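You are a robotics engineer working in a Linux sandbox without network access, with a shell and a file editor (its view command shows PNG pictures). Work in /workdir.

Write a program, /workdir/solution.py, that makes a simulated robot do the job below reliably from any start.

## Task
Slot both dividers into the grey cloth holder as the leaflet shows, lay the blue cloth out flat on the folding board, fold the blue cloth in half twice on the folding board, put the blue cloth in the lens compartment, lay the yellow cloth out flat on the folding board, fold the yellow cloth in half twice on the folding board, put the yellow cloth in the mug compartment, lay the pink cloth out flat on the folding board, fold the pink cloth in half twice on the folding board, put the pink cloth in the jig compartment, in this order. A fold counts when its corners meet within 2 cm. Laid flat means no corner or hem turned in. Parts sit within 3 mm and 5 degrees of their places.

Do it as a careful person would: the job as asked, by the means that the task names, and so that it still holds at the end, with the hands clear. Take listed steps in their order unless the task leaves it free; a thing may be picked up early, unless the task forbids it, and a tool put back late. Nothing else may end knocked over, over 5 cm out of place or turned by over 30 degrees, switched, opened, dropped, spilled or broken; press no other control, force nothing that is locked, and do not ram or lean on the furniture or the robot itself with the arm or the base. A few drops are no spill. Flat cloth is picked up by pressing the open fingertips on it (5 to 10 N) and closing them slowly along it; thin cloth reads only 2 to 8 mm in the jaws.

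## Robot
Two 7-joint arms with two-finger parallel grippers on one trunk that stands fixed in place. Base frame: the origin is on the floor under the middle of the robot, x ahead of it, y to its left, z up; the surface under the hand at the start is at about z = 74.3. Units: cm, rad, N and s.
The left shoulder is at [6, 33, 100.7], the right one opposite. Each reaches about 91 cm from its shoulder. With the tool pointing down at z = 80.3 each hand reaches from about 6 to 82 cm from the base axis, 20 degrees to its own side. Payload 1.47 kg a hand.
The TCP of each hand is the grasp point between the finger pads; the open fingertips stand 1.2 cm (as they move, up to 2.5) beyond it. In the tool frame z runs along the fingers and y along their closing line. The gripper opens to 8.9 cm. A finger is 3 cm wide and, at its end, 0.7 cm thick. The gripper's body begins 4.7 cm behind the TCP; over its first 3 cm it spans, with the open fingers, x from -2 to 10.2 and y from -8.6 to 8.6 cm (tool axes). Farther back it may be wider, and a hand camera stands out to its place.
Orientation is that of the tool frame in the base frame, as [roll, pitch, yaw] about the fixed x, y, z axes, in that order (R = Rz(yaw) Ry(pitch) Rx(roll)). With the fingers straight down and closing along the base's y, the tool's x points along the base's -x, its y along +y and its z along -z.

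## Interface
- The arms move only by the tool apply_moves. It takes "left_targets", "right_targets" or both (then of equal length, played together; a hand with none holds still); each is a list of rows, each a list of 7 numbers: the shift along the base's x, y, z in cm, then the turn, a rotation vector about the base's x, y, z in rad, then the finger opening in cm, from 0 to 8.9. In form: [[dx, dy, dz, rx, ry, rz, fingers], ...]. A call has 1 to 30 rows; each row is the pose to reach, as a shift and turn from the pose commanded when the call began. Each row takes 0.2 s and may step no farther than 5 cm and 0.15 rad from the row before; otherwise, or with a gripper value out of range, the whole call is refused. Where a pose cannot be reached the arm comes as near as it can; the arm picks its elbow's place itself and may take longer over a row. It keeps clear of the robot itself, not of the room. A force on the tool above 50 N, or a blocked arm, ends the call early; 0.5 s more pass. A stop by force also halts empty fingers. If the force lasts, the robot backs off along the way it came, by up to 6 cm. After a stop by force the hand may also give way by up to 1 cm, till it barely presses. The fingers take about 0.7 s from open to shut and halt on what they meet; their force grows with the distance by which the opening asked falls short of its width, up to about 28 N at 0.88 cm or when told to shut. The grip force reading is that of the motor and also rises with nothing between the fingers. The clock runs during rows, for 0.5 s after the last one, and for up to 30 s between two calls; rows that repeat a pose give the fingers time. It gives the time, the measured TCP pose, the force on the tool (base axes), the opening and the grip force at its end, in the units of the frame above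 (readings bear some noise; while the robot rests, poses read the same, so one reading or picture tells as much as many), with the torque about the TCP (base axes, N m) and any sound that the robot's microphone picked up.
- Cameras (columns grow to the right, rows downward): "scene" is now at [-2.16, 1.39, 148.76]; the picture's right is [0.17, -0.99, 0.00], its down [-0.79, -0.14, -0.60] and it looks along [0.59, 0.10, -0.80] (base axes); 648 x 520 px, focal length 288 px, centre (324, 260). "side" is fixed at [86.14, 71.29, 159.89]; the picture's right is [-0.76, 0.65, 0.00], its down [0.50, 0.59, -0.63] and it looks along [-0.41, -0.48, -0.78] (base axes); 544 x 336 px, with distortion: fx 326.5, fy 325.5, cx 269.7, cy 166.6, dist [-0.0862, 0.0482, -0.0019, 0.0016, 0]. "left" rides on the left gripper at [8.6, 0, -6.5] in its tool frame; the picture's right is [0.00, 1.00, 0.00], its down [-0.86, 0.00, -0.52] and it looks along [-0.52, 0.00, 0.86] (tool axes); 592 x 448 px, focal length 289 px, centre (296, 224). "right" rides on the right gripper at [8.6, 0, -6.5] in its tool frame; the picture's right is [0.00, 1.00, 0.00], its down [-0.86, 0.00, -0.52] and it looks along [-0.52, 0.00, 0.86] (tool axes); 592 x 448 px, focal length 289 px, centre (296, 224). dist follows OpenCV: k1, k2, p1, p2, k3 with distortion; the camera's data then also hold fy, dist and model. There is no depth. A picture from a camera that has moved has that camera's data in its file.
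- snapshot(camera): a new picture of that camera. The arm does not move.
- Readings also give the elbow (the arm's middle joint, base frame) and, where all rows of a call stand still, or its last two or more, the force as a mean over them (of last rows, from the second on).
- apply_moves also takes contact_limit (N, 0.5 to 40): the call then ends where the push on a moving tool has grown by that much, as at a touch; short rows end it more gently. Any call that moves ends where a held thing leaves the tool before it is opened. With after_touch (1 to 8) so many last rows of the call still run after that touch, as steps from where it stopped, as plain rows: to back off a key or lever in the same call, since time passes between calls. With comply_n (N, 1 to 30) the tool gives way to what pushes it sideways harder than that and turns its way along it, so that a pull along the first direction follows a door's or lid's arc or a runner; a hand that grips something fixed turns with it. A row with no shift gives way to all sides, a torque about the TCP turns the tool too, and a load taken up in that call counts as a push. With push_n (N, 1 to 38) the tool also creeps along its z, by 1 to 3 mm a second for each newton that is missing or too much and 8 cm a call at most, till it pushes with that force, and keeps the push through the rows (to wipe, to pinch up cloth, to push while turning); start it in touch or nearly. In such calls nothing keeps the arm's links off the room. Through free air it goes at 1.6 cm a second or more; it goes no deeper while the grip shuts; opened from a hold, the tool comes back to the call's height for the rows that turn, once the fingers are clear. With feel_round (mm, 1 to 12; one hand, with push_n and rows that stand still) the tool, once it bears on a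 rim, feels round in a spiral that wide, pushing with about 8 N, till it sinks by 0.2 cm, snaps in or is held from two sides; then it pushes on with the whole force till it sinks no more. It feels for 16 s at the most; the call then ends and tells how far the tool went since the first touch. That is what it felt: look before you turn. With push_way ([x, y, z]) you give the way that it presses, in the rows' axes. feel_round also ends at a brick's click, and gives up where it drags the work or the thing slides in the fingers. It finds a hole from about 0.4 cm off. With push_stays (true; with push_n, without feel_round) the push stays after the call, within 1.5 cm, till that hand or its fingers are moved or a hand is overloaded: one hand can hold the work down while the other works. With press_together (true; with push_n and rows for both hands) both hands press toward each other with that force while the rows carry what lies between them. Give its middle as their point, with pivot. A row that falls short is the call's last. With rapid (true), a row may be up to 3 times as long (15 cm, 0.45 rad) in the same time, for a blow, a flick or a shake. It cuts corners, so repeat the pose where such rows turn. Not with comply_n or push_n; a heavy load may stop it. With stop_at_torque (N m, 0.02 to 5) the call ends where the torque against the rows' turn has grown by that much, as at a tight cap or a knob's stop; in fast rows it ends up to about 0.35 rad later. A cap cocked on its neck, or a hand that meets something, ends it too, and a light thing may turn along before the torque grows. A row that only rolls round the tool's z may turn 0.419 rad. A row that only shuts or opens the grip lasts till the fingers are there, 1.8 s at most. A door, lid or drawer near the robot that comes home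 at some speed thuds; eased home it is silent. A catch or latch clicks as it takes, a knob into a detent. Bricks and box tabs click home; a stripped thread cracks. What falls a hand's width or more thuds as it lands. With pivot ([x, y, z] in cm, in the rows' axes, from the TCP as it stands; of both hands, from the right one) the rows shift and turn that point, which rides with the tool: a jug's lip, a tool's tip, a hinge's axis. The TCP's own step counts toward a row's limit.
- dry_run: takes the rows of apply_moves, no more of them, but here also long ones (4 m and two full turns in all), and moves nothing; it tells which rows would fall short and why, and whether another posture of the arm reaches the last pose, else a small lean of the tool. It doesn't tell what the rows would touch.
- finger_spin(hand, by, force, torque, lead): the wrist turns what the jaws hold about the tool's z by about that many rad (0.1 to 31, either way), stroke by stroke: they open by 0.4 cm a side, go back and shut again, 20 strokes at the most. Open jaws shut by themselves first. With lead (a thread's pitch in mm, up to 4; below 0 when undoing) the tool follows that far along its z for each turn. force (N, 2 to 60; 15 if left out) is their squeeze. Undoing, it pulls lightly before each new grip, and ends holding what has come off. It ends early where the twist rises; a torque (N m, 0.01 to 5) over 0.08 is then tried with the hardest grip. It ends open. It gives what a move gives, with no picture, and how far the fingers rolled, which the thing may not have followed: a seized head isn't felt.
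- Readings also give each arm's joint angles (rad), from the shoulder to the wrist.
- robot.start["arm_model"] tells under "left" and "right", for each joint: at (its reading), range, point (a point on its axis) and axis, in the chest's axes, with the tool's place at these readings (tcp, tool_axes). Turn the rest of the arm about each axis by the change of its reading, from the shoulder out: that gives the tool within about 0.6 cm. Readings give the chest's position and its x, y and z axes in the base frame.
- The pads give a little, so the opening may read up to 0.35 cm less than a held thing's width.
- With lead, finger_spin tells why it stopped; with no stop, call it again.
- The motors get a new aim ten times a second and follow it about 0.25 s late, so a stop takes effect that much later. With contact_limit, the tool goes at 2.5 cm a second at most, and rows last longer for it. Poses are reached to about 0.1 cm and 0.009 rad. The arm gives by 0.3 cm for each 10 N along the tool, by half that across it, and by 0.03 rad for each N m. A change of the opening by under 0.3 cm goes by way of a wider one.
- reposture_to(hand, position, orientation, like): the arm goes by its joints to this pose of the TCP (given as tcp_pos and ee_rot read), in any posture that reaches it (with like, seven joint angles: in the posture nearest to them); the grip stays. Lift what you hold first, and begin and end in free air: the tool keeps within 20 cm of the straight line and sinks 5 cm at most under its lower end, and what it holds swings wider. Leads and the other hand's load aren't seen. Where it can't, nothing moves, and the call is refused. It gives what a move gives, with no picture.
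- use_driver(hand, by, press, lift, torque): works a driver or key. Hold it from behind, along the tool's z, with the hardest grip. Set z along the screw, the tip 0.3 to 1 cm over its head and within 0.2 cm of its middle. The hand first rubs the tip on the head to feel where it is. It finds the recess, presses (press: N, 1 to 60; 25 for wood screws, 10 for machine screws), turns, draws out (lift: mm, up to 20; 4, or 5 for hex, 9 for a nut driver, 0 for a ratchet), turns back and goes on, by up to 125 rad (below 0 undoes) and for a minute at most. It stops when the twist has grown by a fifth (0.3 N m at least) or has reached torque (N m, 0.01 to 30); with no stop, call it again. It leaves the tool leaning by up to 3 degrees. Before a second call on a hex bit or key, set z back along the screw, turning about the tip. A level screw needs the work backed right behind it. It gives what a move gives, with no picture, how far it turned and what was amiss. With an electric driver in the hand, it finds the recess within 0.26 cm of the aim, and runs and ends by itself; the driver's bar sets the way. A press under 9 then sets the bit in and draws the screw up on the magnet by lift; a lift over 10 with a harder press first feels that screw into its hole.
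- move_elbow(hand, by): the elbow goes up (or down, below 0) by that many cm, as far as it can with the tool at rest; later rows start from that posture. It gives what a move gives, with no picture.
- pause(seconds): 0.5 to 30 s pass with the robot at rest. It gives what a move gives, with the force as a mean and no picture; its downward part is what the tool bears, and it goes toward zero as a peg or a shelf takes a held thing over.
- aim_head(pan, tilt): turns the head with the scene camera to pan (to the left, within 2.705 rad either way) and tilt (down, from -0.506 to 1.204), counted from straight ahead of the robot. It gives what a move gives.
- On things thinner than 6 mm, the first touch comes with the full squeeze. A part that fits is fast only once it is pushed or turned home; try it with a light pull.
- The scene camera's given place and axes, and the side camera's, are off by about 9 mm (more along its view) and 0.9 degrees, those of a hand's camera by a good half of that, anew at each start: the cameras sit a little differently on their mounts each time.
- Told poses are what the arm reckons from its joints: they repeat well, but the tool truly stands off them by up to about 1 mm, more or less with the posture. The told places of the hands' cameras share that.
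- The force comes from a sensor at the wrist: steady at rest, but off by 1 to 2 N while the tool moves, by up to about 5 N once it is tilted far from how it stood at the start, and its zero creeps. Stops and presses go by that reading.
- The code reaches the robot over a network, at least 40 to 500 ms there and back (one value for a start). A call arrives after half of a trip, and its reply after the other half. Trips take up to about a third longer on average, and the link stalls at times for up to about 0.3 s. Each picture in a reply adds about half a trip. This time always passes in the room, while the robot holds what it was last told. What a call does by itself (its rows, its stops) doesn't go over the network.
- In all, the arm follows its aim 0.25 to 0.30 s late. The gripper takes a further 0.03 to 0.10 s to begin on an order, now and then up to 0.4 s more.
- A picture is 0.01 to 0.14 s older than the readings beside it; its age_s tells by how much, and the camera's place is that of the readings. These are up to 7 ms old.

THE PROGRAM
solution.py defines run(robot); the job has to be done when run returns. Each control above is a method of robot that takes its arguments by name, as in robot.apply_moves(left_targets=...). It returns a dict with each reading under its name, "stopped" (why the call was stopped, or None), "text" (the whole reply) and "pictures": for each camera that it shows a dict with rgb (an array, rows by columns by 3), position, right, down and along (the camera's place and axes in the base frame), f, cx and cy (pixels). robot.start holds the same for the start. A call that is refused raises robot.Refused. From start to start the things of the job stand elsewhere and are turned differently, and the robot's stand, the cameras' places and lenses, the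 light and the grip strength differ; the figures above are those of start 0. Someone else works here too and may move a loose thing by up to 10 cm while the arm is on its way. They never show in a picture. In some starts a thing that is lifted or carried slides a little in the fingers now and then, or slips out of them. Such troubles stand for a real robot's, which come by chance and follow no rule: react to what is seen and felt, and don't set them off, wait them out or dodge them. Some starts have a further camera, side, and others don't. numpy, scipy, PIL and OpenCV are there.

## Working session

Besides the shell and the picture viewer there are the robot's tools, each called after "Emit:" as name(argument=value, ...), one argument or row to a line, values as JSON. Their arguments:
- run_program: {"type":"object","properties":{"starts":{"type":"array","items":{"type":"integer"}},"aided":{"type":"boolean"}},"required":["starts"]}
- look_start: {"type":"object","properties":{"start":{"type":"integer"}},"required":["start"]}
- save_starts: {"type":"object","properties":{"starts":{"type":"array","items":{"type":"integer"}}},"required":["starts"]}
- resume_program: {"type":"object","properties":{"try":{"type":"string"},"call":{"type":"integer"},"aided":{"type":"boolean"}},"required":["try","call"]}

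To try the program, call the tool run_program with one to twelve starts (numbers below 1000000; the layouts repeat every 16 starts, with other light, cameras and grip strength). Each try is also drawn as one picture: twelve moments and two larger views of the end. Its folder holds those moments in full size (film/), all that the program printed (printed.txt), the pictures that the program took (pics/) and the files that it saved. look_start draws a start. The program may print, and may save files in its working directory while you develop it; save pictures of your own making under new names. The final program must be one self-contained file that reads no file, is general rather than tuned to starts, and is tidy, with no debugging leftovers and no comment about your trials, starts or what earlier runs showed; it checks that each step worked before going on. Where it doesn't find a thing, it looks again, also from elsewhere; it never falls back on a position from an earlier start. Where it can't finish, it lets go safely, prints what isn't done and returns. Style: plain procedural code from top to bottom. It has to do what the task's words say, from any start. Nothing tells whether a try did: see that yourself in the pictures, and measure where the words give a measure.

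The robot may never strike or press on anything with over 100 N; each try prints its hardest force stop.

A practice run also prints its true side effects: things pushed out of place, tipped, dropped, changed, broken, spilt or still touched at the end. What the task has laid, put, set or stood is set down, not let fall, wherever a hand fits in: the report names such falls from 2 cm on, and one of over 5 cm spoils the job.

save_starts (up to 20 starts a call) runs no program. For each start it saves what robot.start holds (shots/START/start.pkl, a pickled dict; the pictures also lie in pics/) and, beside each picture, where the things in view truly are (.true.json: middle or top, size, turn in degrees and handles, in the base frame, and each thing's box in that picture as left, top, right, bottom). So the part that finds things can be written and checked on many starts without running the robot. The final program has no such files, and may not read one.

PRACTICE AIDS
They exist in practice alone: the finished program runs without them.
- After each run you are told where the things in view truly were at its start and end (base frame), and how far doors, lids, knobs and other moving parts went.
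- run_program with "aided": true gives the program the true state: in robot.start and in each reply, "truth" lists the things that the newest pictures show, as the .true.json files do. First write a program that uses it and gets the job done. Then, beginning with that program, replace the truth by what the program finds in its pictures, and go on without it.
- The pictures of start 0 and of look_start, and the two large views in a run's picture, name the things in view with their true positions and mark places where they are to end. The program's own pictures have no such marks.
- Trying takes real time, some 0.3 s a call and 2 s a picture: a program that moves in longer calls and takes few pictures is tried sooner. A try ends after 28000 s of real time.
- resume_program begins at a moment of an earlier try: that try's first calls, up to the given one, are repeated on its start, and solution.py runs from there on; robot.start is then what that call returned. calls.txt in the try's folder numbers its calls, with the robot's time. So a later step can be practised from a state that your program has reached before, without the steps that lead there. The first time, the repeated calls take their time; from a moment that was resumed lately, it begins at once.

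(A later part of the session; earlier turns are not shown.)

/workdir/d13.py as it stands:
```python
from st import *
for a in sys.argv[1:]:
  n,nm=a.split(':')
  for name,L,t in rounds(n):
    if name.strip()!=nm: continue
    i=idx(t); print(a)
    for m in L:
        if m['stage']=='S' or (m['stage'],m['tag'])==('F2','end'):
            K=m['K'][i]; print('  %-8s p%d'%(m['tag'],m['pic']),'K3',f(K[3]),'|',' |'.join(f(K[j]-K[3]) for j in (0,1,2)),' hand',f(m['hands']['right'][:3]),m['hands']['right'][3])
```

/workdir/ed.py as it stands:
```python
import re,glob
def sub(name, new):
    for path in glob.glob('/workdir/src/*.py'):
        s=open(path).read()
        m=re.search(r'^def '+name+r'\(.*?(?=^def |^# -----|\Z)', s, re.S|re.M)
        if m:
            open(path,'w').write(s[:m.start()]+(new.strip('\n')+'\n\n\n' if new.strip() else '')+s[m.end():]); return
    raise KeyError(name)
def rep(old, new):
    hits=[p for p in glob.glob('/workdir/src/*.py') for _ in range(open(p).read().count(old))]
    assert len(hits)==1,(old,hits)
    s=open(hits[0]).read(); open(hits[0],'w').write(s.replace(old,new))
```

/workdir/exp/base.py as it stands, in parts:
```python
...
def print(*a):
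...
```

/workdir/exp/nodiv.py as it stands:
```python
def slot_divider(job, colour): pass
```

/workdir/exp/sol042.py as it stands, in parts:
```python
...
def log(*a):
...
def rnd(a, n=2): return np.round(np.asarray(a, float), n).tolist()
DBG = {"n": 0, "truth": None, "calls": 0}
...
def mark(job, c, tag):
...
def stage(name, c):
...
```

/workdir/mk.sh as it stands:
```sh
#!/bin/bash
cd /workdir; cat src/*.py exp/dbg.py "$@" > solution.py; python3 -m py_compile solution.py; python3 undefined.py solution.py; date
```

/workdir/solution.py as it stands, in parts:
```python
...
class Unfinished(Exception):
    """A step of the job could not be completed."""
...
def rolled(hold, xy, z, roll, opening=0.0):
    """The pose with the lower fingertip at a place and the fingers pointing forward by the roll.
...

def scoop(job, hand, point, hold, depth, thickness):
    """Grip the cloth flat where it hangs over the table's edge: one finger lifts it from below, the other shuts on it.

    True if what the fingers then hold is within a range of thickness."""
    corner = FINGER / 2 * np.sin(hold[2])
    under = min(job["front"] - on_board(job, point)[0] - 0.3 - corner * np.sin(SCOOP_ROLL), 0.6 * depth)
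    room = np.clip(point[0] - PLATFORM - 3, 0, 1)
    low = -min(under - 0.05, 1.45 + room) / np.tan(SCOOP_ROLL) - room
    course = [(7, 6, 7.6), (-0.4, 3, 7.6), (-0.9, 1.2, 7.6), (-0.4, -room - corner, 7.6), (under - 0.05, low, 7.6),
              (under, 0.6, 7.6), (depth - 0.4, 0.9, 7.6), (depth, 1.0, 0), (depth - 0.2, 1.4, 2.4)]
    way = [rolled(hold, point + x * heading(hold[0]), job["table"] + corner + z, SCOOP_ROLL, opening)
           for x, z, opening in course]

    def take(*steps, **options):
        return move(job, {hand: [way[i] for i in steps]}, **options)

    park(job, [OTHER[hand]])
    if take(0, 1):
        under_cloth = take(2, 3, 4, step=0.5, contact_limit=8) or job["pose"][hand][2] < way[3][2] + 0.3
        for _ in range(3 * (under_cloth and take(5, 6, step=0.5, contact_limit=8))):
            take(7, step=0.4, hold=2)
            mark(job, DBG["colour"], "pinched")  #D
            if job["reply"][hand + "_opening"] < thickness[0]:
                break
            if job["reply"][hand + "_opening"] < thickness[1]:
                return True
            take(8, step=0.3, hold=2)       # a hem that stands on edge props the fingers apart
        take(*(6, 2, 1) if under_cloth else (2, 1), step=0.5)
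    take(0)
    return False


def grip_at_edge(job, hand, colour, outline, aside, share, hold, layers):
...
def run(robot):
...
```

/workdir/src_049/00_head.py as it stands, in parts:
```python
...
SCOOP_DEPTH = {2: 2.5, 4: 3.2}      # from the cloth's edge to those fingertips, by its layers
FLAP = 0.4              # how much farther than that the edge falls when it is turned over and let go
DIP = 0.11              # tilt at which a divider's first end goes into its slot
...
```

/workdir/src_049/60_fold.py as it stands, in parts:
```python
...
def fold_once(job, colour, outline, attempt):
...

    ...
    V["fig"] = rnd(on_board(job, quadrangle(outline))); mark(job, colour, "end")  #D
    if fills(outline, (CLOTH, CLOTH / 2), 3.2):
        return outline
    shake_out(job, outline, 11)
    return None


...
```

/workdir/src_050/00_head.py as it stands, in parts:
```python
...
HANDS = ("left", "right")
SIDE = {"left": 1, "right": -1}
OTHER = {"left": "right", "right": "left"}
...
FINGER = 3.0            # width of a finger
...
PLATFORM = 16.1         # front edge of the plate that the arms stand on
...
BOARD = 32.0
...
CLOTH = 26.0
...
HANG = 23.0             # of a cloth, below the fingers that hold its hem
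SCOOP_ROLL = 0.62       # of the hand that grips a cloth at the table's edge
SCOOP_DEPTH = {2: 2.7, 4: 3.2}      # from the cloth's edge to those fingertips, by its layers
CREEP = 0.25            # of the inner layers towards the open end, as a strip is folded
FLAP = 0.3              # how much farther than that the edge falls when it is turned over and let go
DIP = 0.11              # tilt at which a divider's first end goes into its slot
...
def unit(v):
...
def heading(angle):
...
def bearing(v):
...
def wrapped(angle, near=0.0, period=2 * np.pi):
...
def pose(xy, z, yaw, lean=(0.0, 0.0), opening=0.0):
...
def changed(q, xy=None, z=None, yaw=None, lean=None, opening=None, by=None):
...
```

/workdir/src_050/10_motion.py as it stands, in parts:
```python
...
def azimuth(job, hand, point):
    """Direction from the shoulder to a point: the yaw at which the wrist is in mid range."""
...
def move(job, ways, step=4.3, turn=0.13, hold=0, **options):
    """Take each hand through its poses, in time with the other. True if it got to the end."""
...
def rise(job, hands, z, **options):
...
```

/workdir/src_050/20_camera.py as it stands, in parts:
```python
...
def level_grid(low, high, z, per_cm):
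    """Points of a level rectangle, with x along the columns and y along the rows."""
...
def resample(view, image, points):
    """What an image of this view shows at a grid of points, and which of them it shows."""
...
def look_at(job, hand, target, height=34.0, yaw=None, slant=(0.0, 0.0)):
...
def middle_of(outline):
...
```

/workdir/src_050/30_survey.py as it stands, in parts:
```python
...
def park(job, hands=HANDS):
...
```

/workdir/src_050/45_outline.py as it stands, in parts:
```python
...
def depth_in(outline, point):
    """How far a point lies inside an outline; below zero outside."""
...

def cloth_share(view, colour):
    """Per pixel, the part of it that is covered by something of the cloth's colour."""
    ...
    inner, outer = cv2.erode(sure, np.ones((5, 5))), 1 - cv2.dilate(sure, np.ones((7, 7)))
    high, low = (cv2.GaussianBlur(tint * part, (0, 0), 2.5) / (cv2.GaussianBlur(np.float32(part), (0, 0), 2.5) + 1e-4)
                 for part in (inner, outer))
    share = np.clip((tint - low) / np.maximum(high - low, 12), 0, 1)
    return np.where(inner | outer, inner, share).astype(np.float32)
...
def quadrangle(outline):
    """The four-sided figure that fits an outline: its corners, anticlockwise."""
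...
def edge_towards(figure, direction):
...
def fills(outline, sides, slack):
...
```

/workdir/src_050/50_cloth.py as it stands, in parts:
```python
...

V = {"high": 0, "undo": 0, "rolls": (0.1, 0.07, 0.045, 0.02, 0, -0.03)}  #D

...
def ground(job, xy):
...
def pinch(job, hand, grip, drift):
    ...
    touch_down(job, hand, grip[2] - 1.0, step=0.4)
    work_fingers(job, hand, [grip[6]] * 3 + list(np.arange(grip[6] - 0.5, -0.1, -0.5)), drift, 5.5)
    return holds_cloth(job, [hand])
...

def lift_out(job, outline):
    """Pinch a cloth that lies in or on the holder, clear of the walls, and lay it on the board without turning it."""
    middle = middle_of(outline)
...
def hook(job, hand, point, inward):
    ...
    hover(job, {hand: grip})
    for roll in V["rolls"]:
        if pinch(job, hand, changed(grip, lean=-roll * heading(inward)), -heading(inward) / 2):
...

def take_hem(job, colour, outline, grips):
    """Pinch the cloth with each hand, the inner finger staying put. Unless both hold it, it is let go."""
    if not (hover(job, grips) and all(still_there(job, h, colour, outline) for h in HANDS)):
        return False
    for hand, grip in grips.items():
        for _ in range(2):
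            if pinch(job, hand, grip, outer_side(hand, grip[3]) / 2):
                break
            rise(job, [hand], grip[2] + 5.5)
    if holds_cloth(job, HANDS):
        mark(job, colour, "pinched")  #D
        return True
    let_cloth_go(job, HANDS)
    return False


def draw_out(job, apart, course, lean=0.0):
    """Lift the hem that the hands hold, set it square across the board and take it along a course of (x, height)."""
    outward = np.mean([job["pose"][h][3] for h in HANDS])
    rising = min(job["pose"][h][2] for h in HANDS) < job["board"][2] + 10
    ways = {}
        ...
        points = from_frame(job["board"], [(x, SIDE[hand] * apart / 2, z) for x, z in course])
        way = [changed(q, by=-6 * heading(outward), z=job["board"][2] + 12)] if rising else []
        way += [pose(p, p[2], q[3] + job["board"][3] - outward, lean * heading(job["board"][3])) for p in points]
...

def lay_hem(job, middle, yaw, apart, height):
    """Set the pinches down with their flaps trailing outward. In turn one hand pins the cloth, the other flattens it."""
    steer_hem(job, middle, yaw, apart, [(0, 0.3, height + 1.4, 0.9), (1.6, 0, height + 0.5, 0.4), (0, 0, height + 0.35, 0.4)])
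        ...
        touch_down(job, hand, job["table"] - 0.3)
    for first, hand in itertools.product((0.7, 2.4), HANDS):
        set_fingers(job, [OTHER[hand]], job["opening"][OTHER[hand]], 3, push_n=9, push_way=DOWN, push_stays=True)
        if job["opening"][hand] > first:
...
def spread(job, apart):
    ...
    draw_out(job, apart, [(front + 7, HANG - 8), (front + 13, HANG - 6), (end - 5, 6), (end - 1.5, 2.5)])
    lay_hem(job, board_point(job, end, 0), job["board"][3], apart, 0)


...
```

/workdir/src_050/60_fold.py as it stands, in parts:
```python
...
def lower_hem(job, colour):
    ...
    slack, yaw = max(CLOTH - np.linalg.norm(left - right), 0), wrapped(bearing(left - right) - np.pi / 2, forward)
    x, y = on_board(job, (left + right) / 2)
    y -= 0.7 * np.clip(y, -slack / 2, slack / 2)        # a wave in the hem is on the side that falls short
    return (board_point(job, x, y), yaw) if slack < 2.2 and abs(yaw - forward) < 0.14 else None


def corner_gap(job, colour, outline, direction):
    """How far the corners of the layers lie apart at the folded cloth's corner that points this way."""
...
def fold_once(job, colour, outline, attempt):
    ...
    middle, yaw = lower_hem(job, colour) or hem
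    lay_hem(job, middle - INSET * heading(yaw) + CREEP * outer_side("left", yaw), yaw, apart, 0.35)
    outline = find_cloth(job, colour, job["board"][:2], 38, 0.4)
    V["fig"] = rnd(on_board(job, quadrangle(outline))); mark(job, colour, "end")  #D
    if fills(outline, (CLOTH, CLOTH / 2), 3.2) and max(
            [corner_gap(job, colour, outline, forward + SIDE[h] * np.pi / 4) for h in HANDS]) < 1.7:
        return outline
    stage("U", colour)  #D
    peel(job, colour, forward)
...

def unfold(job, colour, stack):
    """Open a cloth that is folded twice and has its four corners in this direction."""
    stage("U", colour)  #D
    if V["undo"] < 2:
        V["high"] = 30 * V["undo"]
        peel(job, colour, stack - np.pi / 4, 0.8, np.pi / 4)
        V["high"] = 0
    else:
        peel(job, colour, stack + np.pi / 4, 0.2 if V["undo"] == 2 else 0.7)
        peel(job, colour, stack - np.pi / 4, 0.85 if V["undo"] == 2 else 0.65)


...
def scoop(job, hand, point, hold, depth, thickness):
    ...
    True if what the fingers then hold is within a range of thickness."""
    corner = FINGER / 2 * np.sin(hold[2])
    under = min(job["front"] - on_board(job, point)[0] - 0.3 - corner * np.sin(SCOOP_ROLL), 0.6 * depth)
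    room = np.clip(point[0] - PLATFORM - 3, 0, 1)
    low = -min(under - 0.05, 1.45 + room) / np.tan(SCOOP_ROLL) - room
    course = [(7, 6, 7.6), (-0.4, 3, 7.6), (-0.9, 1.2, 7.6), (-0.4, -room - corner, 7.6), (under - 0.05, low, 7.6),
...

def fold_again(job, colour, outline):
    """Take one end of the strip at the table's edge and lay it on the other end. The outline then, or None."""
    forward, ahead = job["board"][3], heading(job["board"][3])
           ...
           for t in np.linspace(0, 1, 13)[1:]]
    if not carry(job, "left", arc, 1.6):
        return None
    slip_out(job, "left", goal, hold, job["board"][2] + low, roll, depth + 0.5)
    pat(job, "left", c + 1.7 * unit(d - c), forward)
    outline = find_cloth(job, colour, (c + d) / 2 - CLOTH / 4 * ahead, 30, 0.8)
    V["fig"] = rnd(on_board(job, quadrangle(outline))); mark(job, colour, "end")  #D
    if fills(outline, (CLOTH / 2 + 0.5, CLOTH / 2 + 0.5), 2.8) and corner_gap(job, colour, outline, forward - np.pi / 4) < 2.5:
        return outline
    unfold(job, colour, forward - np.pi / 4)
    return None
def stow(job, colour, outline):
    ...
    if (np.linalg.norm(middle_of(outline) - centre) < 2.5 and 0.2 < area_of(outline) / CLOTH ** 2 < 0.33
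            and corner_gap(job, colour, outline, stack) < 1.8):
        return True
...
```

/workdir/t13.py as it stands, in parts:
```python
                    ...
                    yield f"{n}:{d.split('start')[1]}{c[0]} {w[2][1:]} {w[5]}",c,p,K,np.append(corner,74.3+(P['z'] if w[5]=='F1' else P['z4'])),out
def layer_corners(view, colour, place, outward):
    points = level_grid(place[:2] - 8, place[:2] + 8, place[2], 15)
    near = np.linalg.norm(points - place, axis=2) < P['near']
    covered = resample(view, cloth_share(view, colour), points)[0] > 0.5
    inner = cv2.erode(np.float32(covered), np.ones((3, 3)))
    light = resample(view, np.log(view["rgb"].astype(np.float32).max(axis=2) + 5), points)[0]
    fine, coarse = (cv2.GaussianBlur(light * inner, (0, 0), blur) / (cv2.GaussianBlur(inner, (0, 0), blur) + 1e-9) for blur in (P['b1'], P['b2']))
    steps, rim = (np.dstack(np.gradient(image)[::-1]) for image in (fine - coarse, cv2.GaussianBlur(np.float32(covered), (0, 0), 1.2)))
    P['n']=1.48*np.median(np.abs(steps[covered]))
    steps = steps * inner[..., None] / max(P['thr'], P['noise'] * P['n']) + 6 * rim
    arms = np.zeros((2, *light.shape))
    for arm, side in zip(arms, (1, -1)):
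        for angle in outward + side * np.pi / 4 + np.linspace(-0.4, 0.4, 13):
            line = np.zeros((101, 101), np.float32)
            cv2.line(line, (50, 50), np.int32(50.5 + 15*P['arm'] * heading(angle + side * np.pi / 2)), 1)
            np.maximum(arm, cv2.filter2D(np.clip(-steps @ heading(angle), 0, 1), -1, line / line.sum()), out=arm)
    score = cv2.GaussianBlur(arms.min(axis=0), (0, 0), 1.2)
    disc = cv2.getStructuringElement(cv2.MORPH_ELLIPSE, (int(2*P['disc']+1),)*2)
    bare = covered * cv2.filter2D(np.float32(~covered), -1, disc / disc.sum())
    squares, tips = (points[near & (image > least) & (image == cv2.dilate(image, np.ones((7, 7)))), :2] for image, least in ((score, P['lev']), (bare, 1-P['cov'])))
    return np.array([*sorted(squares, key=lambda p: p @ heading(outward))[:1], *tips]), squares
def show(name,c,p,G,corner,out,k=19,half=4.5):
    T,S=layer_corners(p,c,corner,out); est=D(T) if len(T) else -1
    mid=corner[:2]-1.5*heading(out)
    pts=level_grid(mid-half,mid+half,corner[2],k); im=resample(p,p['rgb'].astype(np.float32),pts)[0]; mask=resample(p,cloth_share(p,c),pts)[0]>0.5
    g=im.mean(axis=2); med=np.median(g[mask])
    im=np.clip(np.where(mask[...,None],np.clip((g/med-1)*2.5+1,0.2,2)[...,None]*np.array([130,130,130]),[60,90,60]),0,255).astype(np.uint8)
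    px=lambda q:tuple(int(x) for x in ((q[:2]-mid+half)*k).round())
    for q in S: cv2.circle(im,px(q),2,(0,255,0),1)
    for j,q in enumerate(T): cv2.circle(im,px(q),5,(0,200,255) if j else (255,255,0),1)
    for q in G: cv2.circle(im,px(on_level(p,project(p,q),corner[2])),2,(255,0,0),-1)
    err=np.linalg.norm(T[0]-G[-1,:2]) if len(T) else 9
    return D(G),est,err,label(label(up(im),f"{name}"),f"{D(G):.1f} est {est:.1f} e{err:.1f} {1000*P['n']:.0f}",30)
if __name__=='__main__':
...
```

```bash
cd /workdir && python3 - <<'E'
from ed import *
rep("CREEP = 0.25 ","CREEP = 0.45 ")
rep("FLAP = 0.3  ","FLAP = 0.4  ")
open('src/45_outline.py','a').write('''def layer_corners(view, colour, place, outward):
    """The corners that show of a folded cloth's layers, near a place where they point in a direction.

    Those that stick out are tips of the outline. That of the top layer is where two edges meet that shade what is below."""
    points = level_grid(place[:2] - 8, place[:2] + 8, place[2], 15)
    covered = np.float32(resample(view, cloth_share(view, colour), points)[0] > 0.5)
    inner = cv2.erode(covered, np.ones((3, 3)))
    light = resample(view, np.log(view["rgb"].astype(np.float32).max(axis=2) + 5), points)[0]
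    steps, rim = (np.dstack(np.gradient(image)[::-1]) for image in (
        blurred_within(light, inner, 1.2) - blurred_within(light, inner, 3.5), cv2.GaussianBlur(covered, (0, 0), 1.2)))
    grain = np.median(np.append(np.abs(steps[inner > 0]), 0))
    edges = steps * inner[..., None] / max(0.006, 3.4 * grain) + 6 * rim
    arms = np.zeros((2, *light.shape))
    for (arm, side), askew in itertools.product(zip(arms, (1, -1)), np.linspace(-0.4, 0.4, 13)):
        facing, line = outward + side * np.pi / 4 + askew, np.zeros((101, 101), np.float32)
        cv2.line(line, (50, 50), np.int32(50.5 + 49 * heading(facing + side * np.pi / 2)), 1)
        np.maximum(arm, cv2.filter2D(np.clip(-edges @ heading(facing), 0, 1), -1, line / line.sum()), out=arm)
    disc = cv2.getStructuringElement(cv2.MORPH_ELLIPSE, (15, 15))
    near = np.linalg.norm(points - place, axis=2) < 4.5

    def peaks(image, least):
        return points[near & (image > least) & (image == cv2.dilate(image, np.ones((7, 7)))), :2]

    squares = sorted(peaks(cv2.GaussianBlur(arms.min(axis=0), (0, 0), 1.2), 0.65), key=lambda p: p @ heading(outward))
    return [*squares[:1], *peaks(covered * cv2.filter2D(1 - covered, -1, disc / disc.sum()), 0.6)]


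def gap_between(corners):
    """How far the farthest two of these corners lie apart."""
    return max((np.linalg.norm(a - b) for a in corners for b in corners), default=CLOTH)


''')
rep('''    high, low = (cv2.GaussianBlur(tint * part, (0, 0), 2.5) / (cv2.GaussianBlur(np.float32(part), (0, 0), 2.5) + 1e-4)
                 for part in (inner, outer))
''','''    high, low = (blurred_within(tint, np.float32(part), 2.5) for part in (inner, outer))
''')
rep('''def cloth_share(view, colour):''','''def blurred_within(image, part, blur):
    """The image, blurred with no regard to what lies outside a part of it."""
    return cv2.GaussianBlur(image * part, (0, 0), blur) / (cv2.GaussianBlur(part, (0, 0), blur) + 1e-4)


def cloth_share(view, colour):''')
rep('''    work_fingers(job, hand, [grip[6]] * 3 + list(np.arange(grip[6] - 0.5, -0.1, -0.5)), drift, 5.5)''',
    '''    work_fingers(job, hand, np.clip(np.arange(grip[6] + 1, -2, -0.5), 0, grip[6]), drift, 5.5)''')
sub('take_hem','''
def take_hem(job, colour, outline, grips):
    """Pinch the cloth with each hand, the inner finger staying put, and raise it a little. Unless both hold it, it is let go."""
    if not (hover(job, grips) and all(still_there(job, h, colour, outline) for h in HANDS)):
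        return False
    for hand, grip in grips.items():
        for _ in range(2):
            if pinch(job, hand, grip, outer_side(hand, grip[3]) / 2):
                break
            rise(job, [hand], grip[2] + 5.5)
    if holds_cloth(job, HANDS):
        mark(job, colour, "pinched")  #D
        back = -heading(np.mean([job["pose"][h][3] for h in HANDS]))
        move(job, {h: changed(job["pose"][h], by=(*2 * back, 4)) for h in HANDS}, step=1.5)
        if holds_cloth(job, HANDS):
            return True
        move(job, {h: changed(job["pose"][h], by=-2 * back, z=grips[h][2] + 1) for h in HANDS}, step=1.5)
    let_cloth_go(job, HANDS)
    return False
''')
rep("changed(q, by=-6 * heading(outward), z=job","changed(q, by=-4 * heading(outward), z=job")
rep('''def lay_hem(job, middle, yaw, apart, height):
''','''def lay_hem(job, middle, yaw, apart, height, pulls):
''')
rep('''    for first, hand in itertools.product((0.7, 2.4), HANDS):
''','''    for hand, first in list(itertools.product(HANDS, (0.7, 2.4)))[:pulls]:
''')
rep('''job["board"][3], apart, 0)
''','''job["board"][3], apart, 0, 4)
''')
sub('lift_out','''
def free_spot(job, outline):
    """Where a cloth that lies in or on the holder can be pinched clear of the walls, and the hand's yaw for it."""
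    middle = middle_of(outline)
    choice = [middle + share * (point - middle) for share in (0, 0.3, 0.6) for point in outline[::40]]
    xy = max(choice, key=lambda p: min(wall_gap(job, p), 6) + min(depth_in(outline, p), 2.5))
    return xy, max(job["holder"][3] + np.array([0, np.pi / 2]),
                   key=lambda a: min(wall_gap(job, xy + 3 * outer_side(h, a)) for h in HANDS))


def lift_out(job, xy, leading):
    """Pinch a cloth in the holder and lay it on the board without turning it, moving in the leading direction."""
    hand = nearer_hand(job, xy)
    grip = pose(xy, ground(job, xy), wrapped(leading, azimuth(job, hand, xy), np.pi), opening=4.5)
    park(job, [OTHER[hand]])
    if hover(job, {hand: grip}) and pinch(job, hand, grip, (0, 0)):
        mark(job, DBG["colour"], "pinched")  #D
        start, way = on_board(job, xy), heading(leading - job["board"][3])
        course = [(*start - 4 * way, 9), (*start - 4 * way, HANG + 3)]
        drag(job, hand, course + [(*x * way, z) for x, z in ((-6, HANG + 3), (-6, 12), (0, 6), (7, 1.8))], 0)
    else:
        let_cloth_go(job, [hand])
''')
rep("            lift_out(job, outline)\n        elif","            lift_out(job, *free_spot(job, outline))\n        elif")
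rep('''for roll in V["rolls"]:''','''for roll in (0.1, 0.07, 0.045, 0.02, 0, -0.03):''')
rep('''V = {"high": 0, "undo": 0, "rolls": (0.1, 0.07, 0.045, 0.02, 0, -0.03)}  #D''','''V = {}  #D''')
sub('peel','''
def peel(job, colour, side, share=0.5):
    """Open a fold: make room, hook the top layer at a share of one side and turn it back across the cloth."""
    outline = find_cloth(job, colour, job["board"][:2])
    mark(job, colour, "peel")  #D
    middle, way = middle_of(outline), heading(side - job["board"][3])
    end = -12.5 * way
    shift = (board_point(job, *-end) - point_on_side(outline, side, share)) @ heading(side)
    shove(job, middle, side + np.pi / 2, board_point(job, *(on_board(job, middle) @ way + shift) * way), 0)
    outline = find_cloth(job, colour, job["board"][:2])
    hand = nearer_hand(job, job["board"])
    if hook(job, hand, point_on_side(outline, side, share), side + np.pi):
        start = on_board(job, job["pose"][hand])
        height = np.linalg.norm(end - start) / 3
        drag(job, hand, [(*start + t * (end - start), z) for t, z in ((0.02, 2), (0.3, height), (0.6, height), (1, 1.3))], 0)
''')
rep('''    x, y = on_board(job, (left + right) / 2)
    y -= 0.7 * np.clip(y, -slack / 2, slack / 2)        # a wave in the hem is on the side that falls short
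    return (board_point(job, x, y), yaw) if''','''    return ((left + right) / 2, yaw) if''')
sub('corner_gap','''
def corners_at(job, colour, outline, direction):
    """The layers' corners, from a close look at the folded cloth's corner that points this way."""
    corner = max(quadrangle(outline), key=lambda point: point @ heading(direction))
    place = np.append(corner, job["board"][2] + 0.7)
    tag, DBG["tag"] = DBG["tag"], "c %s %s %.3f %.3f %.3f" % (DBG["stage"], colour, *corner, direction)  #D
    found = layer_corners(look_at(job, nearer_hand(job, middle_of(outline)), place, 19), colour, place, direction)
    DBG["tag"] = tag; V["gap"] = rnd(gap_between(found)); V["tips"] = rnd([p - job["board"][:2] for p in found]); mark(job, colour, "gap")  #D
    return found
''')
rep('''yaw, apart, 0.35)''','''yaw, apart, 0.35, 3)''')
rep('''    if fills(outline, (CLOTH, CLOTH / 2), 3.2) and max(
            [corner_gap(job, colour, outline, forward + SIDE[h] * np.pi / 4) for h in HANDS]) < 1.7:
        return outline
''','''    if fills(outline, (CLOTH, CLOTH / 2), 3.2):
        stacks = [corners_at(job, colour, outline, forward + SIDE[h] * np.pi / 4) for h in HANDS]
        if all(gap_between(found) < 2.1 and np.ptp(on_board(job, found)[:, 0]) < 1.3 for found in stacks):
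            return outline
''')
sub('unfold','''
def unfold(job, colour, stack):
    """Open a cloth on the board that is folded twice and has its four corners in this direction."""
    stage("U", colour)  #D
    forward, outline = job["board"][3], find_cloth(job, colour, job["board"][:2])
    if np.abs(on_board(job, middle_of(outline))).max() < BOARD / 2:
        a, b = edge_towards(quadrangle(outline), stack - np.pi / 4)[:2]
        shove(job, middle_of(outline), bearing(b - a), job["board"][:2], wrapped(forward + np.pi / 2 - bearing(b - a)))
        peel(job, colour, forward + np.pi / 2, 0.35)
        peel(job, colour, forward)
''')
rep('''    corner = FINGER / 2 * np.sin(hold[2])
    under = min(job["front"] - on_board(job, point)[0] - 0.3 - corner * np.sin(SCOOP_ROLL), 0.6 * depth)
    room = np.clip(point[0] - PLATFORM - 3, 0, 1)
''','''    corner = FINGER / 2 * np.sin(hold[2])
    under = min(job["front"] - on_board(job, point)[0] - 0.3 - corner * np.sin(SCOOP_ROLL), 0.6 * depth)
    room = np.clip(point[0] - PLATFORM - 3, 0, 1)
''')
rep('''    if not carry(job, "left", arc, 1.6):
        return None
    slip_out(job, "left", goal, hold, job["board"][2] + low, roll, depth + 0.5)
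    pat(job, "left", c + 1.7 * unit(d - c), forward)
''','''    if not carry(job, "left", arc[:6], 1.6):
        return None
    lowest = corner_in_view(job, "left", colour, c, forward - np.pi / 4)
    V["lowest"] = rnd(lowest - job["board"][:2]); mark(job, colour, "apex")  #D
    slid = np.clip((lowest - c) @ ahead, -1.2, 0.5) * ahead
    if not carry(job, "left", [changed(q, by=slid) for q in arc[6:]], 1.6):
        return None
    slip_out(job, "left", goal + slid, hold, job["board"][2] + low, roll, depth + 0.5)
    pat(job, "left", c + slid + 1.7 * unit(d - c), forward)
''')
rep('''    if fills(outline, (CLOTH / 2 + 0.5, CLOTH / 2 + 0.5), 2.8) and corner_gap(job, colour, outline, forward - np.pi / 4) < 2.5:
        return outline
''','''    if fills(outline, (CLOTH / 2 + 0.5, CLOTH / 2 + 0.5), 2.8):
        found = corners_at(job, colour, outline, forward - np.pi / 4)
        V["gap"] = rnd(gap_between(found + [lowest])); mark(job, colour, "gap")  #D
        if found and gap_between(found + [lowest]) < min(1.65 + 0.1 * attempt, 2):
            return outline
''')
rep("def fold_again(job, colour, outline):","def fold_again(job, colour, outline, attempt):")
rep("fold_again(job, colour, outline)\n","fold_again(job, colour, outline, attempt)\n")
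rep('''corner_gap(job, colour, outline, stack) < 1.8):''','''gap_between(corners_at(job, colour, outline, stack)) < 1.95):''')
rep('''    lift_out(job, outline)
    unfold''','''    lift_out(job, point_on_side(outline, bearing(left), 0.5) - 2.8 * left, bearing(left))
    unfold''')
E
grep -n "scoop" runs/050_start162/log.txt | cut -c1-170 | tail -8; python3 d13.py 50:162b0 | cut -c1-220 | head; grep -n "scoop" runs/050_start173/log.txt | cut -c1-170 | tail -5;  python3 d13.py 50:173b2 | cut -c1-220 | head
```

```text
143:  #141 [scoop>take] t=274.9 | l [24.06, -14.48, 73.85, -1.63, 0.61, -0.2] F=[1.0, 0.1, -0.2] o=7.55 g=0.1
144:  #142 [scoop>take] t=277.1 | l [25.09, -14.49, 76.73, -1.63, 0.61, -0.2] F=[0.7, 0.3, -0.3] o=7.55 g=0.0
145:  #143 [scoop>take] t=280.0 | l [21.89, -14.39, 75.17, -1.63, 0.61, -0.2] F=[0.9, 0.3, 0.0] o=0.3 g=13.2
169:  #165 [scoop>park] t=333.8 | l [36.99, 14.54, 104.33, -0.54, -0.0, 0.0] F=[0.9, 0.1, 0.0] o=8.84 g=0.0
170:  #166 [scoop>take] t=340.3 | r [21.77, -10.66, 78.49, 1.57, 0.62, 0.0] F=[-0.3, 0.1, -0.1] o=7.55 g=0.0
171:  #167 [scoop>take] t=343.7 | r [24.17, -10.65, 73.5, 1.57, 0.62, -0.0] F=[-0.5, 0.1, -0.4] o=7.55 g=0.1
172:  #168 [scoop>take] t=345.9 | r [24.99, -10.65, 76.45, 1.57, 0.62, 0.0] F=[-0.4, 0.1, -0.3] o=7.55 g=0.0
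173:  #169 [scoop>take] t=348.7 | r [21.91, -10.66, 74.91, 1.57, 0.62, 0.0] F=[-0.2, 0.1, 1.3] o=0.48 g=27.9
50:162b0
  end      p31 K3  4.3  1.8  1.6 |  0.6 -0.2 -1.4 | 0.7 -0.1 -1.1 | 1.7  0.0 -1.4  hand -5.9  5.6 19.5 8.88
  shoved   p33 K3 -21.1  9.5  1.0 |  0.3 -0.6 -2.4 | 0.0 -0.7 -1.4 | 0.1 -1.8 -1.4  hand -3.1 -36.0 30.0 8.88
  ready    p33 K3 -21.1  9.5  1.0 |  0.3 -0.6 -2.4 | 0.0 -0.7 -1.4 | 0.1 -1.8 -1.4  hand -3.1 -36.0 30.0 8.88
  pinched  p33 K3 -20.5  9.9  4.2 |  2.0 -0.9 -3.3 | 1.2 -0.6 -2.3 | 0.2 -1.6 -0.1  hand -18.1 10.9  0.6 0.48
  up       p33 K3 -10.7 -31.2 23.6 | -0.6 -0.4 -3.7 |-0.2 -0.1 -2.5 |-1.4  0.2 -0.2  hand -9.5 -31.8 19.4 0.44
  held     p33 K3 -10.6 -25.3  5.2 | -0.6 -0.7 -3.7 |-0.2 -0.3 -2.4 |-1.5  0.2 -0.3  hand -9.4 -26.2  1.1 0.48
  pinned   p33 K3 -10.3 -24.6  5.2 | -1.3  0.6 -4.6 |-0.7  0.7 -2.9 |-2.3  0.6 -0.6  hand -9.6 -25.1  0.8 2.59
  out      p33 K3 -10.8 -22.3  3.6 | -0.7 -1.4 -3.4 |-0.3 -0.8 -2.5 |-1.9  0.1 -0.7  hand -9.6 -24.3  5.9 2.59
  pat      p33 K3 -10.9 -21.6  1.0 | -0.6 -2.9 -0.9 | 0.1 -1.5 -0.8 |-1.6 -0.1 -0.6  hand -11.0 -23.7  0.6 0.0
531:  #526 [scoop>park] t=1132.5 | l [36.97, 4.44, 104.39, -0.74, -0.0, 0.0] F=[0.1, -0.3, -0.2] o=8.83 g=0.1
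532:  #527 [scoop>take] t=1139.1 | r [21.98, -10.84, 78.61, 1.58, 0.63, 0.0] F=[0.2, 0.2, -0.1] o=7.56 g=0.1
533:  #528 [scoop>take] t=1142.4 | r [24.28, -10.8, 73.66, 1.58, 0.62, -0.0] F=[-0.4, 0.5, 0.0] o=7.56 g=0.0
534:  #529 [scoop>take] t=1144.9 | r [25.23, -10.7, 76.48, 1.57, 0.62, -0.0] F=[-0.2, 0.5, 0.2] o=7.56 g=0.1
535:  #530 [scoop>take] t=1147.8 | r [22.12, -10.8, 75.07, 1.57, 0.62, 0.0] F=[0.1, 0.5, 0.8] o=0.4 g=27.9
50:173b2
  end      p75 K3  5.8  1.7  1.3 | -1.3  0.8 -1.3 |-1.6 -0.1 -1.2 | 0.6  0.5 -0.8  hand -6.4  6.9 19.6 8.87
  shoved   p77 K3 -21.1 18.3  0.3 |  1.2  1.3 -1.0 | 0.3  1.6 -0.9 | 0.7 -0.5 -1.0  hand -3.0 -36.0 30.1 8.87
  ready    p77 K3 -21.1 18.3  0.3 |  1.2  1.3 -1.0 | 0.3  1.6 -0.9 | 0.7 -0.5 -1.0  hand -3.0 -36.0 30.1 8.87
  pinched  p77 K3 -20.2 19.1  4.1 |  1.6  0.9 -2.5 | 1.5  1.0 -2.4 | 0.4 -0.7 -0.5  hand -17.8 20.8  0.7 0.4
  up       p77 K3 -11.3 -31.1 23.5 |  1.2 -0.3 -2.9 | 1.3 -0.3 -2.7 |-0.5  0.0 -0.6  hand -9.6 -31.8 19.5 0.4
  held     p77 K3 -11.3 -25.3  4.7 |  1.3 -0.6 -2.8 | 1.4 -0.5 -2.6 |-0.4 -0.1 -0.6  hand -9.4 -26.4  0.8 0.4
  pinned   p77 K3 -11.9 -24.8  4.2 |  1.5  1.0 -2.9 | 1.7  1.0 -2.0 | 0.1  1.3 -0.9  hand -9.6 -25.1  0.6 2.57
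  out      p77 K3 -11.6 -21.8  1.6 |  0.9 -1.7 -1.5 | 1.9 -0.3 -1.5 |-0.3 -0.3 -1.4  hand -9.5 -24.4  5.6 2.57
  pat      p77 K3 -11.4 -21.7  0.3 |  0.9 -1.8 -0.3 | 1.8 -0.4 -0.2 |-0.5 -0.4 -0.1  hand -11.1 -23.7  0.4 0.0
```

```bash
cd /workdir && grep -h "scoop>take" runs/050_*/log.txt runs/048_*/log.txt | grep -E '!!|TOUCH' | cut -c1-330 | head -8; grep -h "scoop>take" runs/050_*/log.txt runs/048_*/log.txt | wc -l;  grep -h "scoop>take" runs/050_start165/log.txt runs/050_start164/log.txt | cut -c1-120 | tail -8
```

```text
286
  #398 [scoop>take] t=855.1 | l [27.08, 0.82, 78.49, -1.57, 0.62, -0.0] F=[-0.5, 0.6, -0.7] o=7.56 g=0.0
  #399 [scoop>take] t=858.9 | l [29.04, 0.74, 72.33, -1.57, 0.62, -0.0] F=[-0.6, 0.5, -0.7] o=7.56 g=0.1
  #400 [scoop>take] t=861.6 | l [29.76, 0.84, 76.48, -1.57, 0.62, -0.0] F=[-0.6, 0.6, -0.9] o=7.56 g=0.0
  #401 [scoop>take] t=864.6 | l [26.69, 0.85, 74.95, -1.57, 0.62, -0.0] F=[-0.3, 0.3, -0.8] o=0.32 g=11.8
  #422 [scoop>take] t=918.1 | r [26.59, -6.61, 78.49, 1.57, 0.62, -0.0] F=[-0.4, -0.2, 0.0] o=7.56 g=0.1
  #423 [scoop>take] t=922.2 | r [28.87, -6.5, 71.88, 1.58, 0.61, 0.0] F=[-0.6, -0.3, 1.0] o=7.6 g=1.1
  #424 [scoop>take] t=925.9 | r [29.77, -6.65, 76.5, 1.57, 0.62, -0.0] F=[-0.6, -0.2, 0.1] o=7.56 g=0.0
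  #425 [scoop>take] t=928.9 | r [26.63, -6.64, 74.95, 1.57, 0.62, 0.0] F=[-0.3, -0.1, 2.1] o=0.44 g=27.7
```

```bash
cd /workdir && python3 - <<'E'
from ed import *
sub('scoop','''
def scoop(job, hand, point, hold, depth, thickness):
    """Grip the cloth flat where it hangs over the table's edge: one finger lifts it from below, the other shuts on it.

    True if what the fingers then hold is within a range of thickness."""
    corner = FINGER / 2 * np.sin(hold[2])
    under = min(job["front"] - on_board(job, point)[0] - 0.3 - corner * np.sin(SCOOP_ROLL), 0.6 * depth)
    room = np.clip(point[0] - PLATFORM - 3, 0, 1)
    way_in = [(7, 6), (-0.4, 3), (-0.9, 1.2)]
    way_under = [(-0.45, -0.3), (0.55 - room, -2.1 - 0.3 * room), (under - 0.05, -2.2 - 0.7 * room)]
    way_up = [(under, 0.6), (depth - 0.4, 0.9)]

    def take(course, opening=7.9, **options):
        way = [rolled(hold, point + x * heading(hold[0]), job["table"] + corner + z,
                      SCOOP_ROLL - 0.11 * (1 - room) * (z < 0), opening) for x, z in course]
        return move(job, {hand: way}, **options)

    park(job, [OTHER[hand]])
    if take(way_in[:2]):
        under_cloth = take(way_in[2:] + way_under, step=0.5, contact_limit=8) or job["pose"][hand][2] < job["table"] + 1
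        for _ in range(3 * (under_cloth and take(way_up, step=0.5, contact_limit=8))):
            take([(depth, 1.0)], 0, step=0.4, hold=3)
            mark(job, DBG["colour"], "pinched")  #D
            if job["reply"][hand + "_opening"] < thickness[0]:
                break
            if job["reply"][hand + "_opening"] < thickness[1]:
                return True
            take([(depth - 0.2, 1.4)], 2.4, step=0.3, hold=2)       # a hem that stands on edge props the fingers apart
        take(way_up[1:] * int(under_cloth) + way_in[:0:-1], step=0.5)
    take(way_in[:1])
    return False
''')
E
cat > exp/e26.py <<'E'
END = 1750
def variants(job, colour, n): pass
_find_cloth = find_cloth
def find_cloth(job, *a):
    if job["reply"]["time"] > END: raise Unfinished("time")
    return _find_cloth(job, *a)
E
cat > fin.py <<'E'
import glob,re,subprocess
s=''.join(open(f).read() for f in sorted(glob.glob('/workdir/src/*.py')))
s='\n'.join(l for l in s.split('\n') if not l.endswith('#D'))
s=re.sub(r'\n{4,}','\n\n\n',s); s=re.sub(r'(# -{20,}.*)\n\n\n',r'\1\n\n',s).rstrip()+'\n'
open('/workdir/solution.py','w').write(s)
for n in re.findall(r'^def (\w+)',s,re.M)+re.findall(r'^([A-Z_]+) =',s,re.M):
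    if len(re.findall(r'\b'+n+r'\b',s))<2 and n!='run': print('unused',n)
print([(i+1,len(l)) for i,l in enumerate(s.split('\n')) if len(l)>125],len(s.split('\n')))
subprocess.run('python3 -m py_compile solution.py; python3 undefined.py solution.py; date',shell=True,cwd='/workdir')
E
python3 fin.py
python3 - <<'E'
import re
s=open('t13.py').read()
a=s.index("def layer_corners"); b=s.index("def show")
s=s[:a]+s[b:]
s=s.replace("T,S=layer_corners(p,c,corner,out);","T=np.array(layer_corners(p,c,corner,out)); S=[];")
open('t13.py','w').write(s)
E
python3 t13.py 50 F2,S; ./mk.sh exp/c3.py exp/e26.py exp/nodiv.py
```

```text
undefined set() unused set()
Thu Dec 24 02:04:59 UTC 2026
[(1378, 129), (1434, 126), (1545, 129), (1549, 128), (1665, 135)] 1793
undefined set() unused {'traced', '_photo', 'closeup', 'layout'}
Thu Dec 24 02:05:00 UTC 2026Traceback (most recent call last):
  File "/workdir/t13.py", line 32, in <module>
    R=[show(*x) for x in closeups([int(a) for a in sys.argv[1].split(',')],sys.argv[2].split(','))]
       ~~~~^^^^
  File "/workdir/t13.py", line 29, in show
    return D(G),est,err,label(label(up(im),f"{name}"),f"{D(G):.1f} est {est:.1f} e{err:.1f} {1000*P['n']:.0f}",30)
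                                                                                                  ~^^^^^
KeyError: 'n'
```

```bash
cd /workdir && sed -i "s/ {1000\*P\['n'\]:.0f}//" t13.py && python3 t13.py 50 F2,S; sed -i 's/END = 1750/END = 1600/' exp/e26.py; ./mk.sh exp/c3.py exp/e26.py
```

```text
3.0/1.7 2.8/2.7 2.8/1.7 2.6/2.7 2.4/1.4 2.3/1.1 2.3/0.9 2.2/2.0 2.2/2.4 2.2/0.7 1.8/1.6 1.8/1.7 1.7/1.9 1.7/1.8 1.4/0.8 1.4/1.2 1.4/1.3 1.3/0.1 1.2/1.2 1.1/0.8 1.1/0.7 1.0/1.0 0.8/0.6
top err [0.96 0.59 0.37 0.37 0.35 0.27 0.22 0.22 0.2  0.2  0.15 0.14]
undefined set() unused {'_photo', 'closeup', 'traced', 'layout'}
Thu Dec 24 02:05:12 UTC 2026
```

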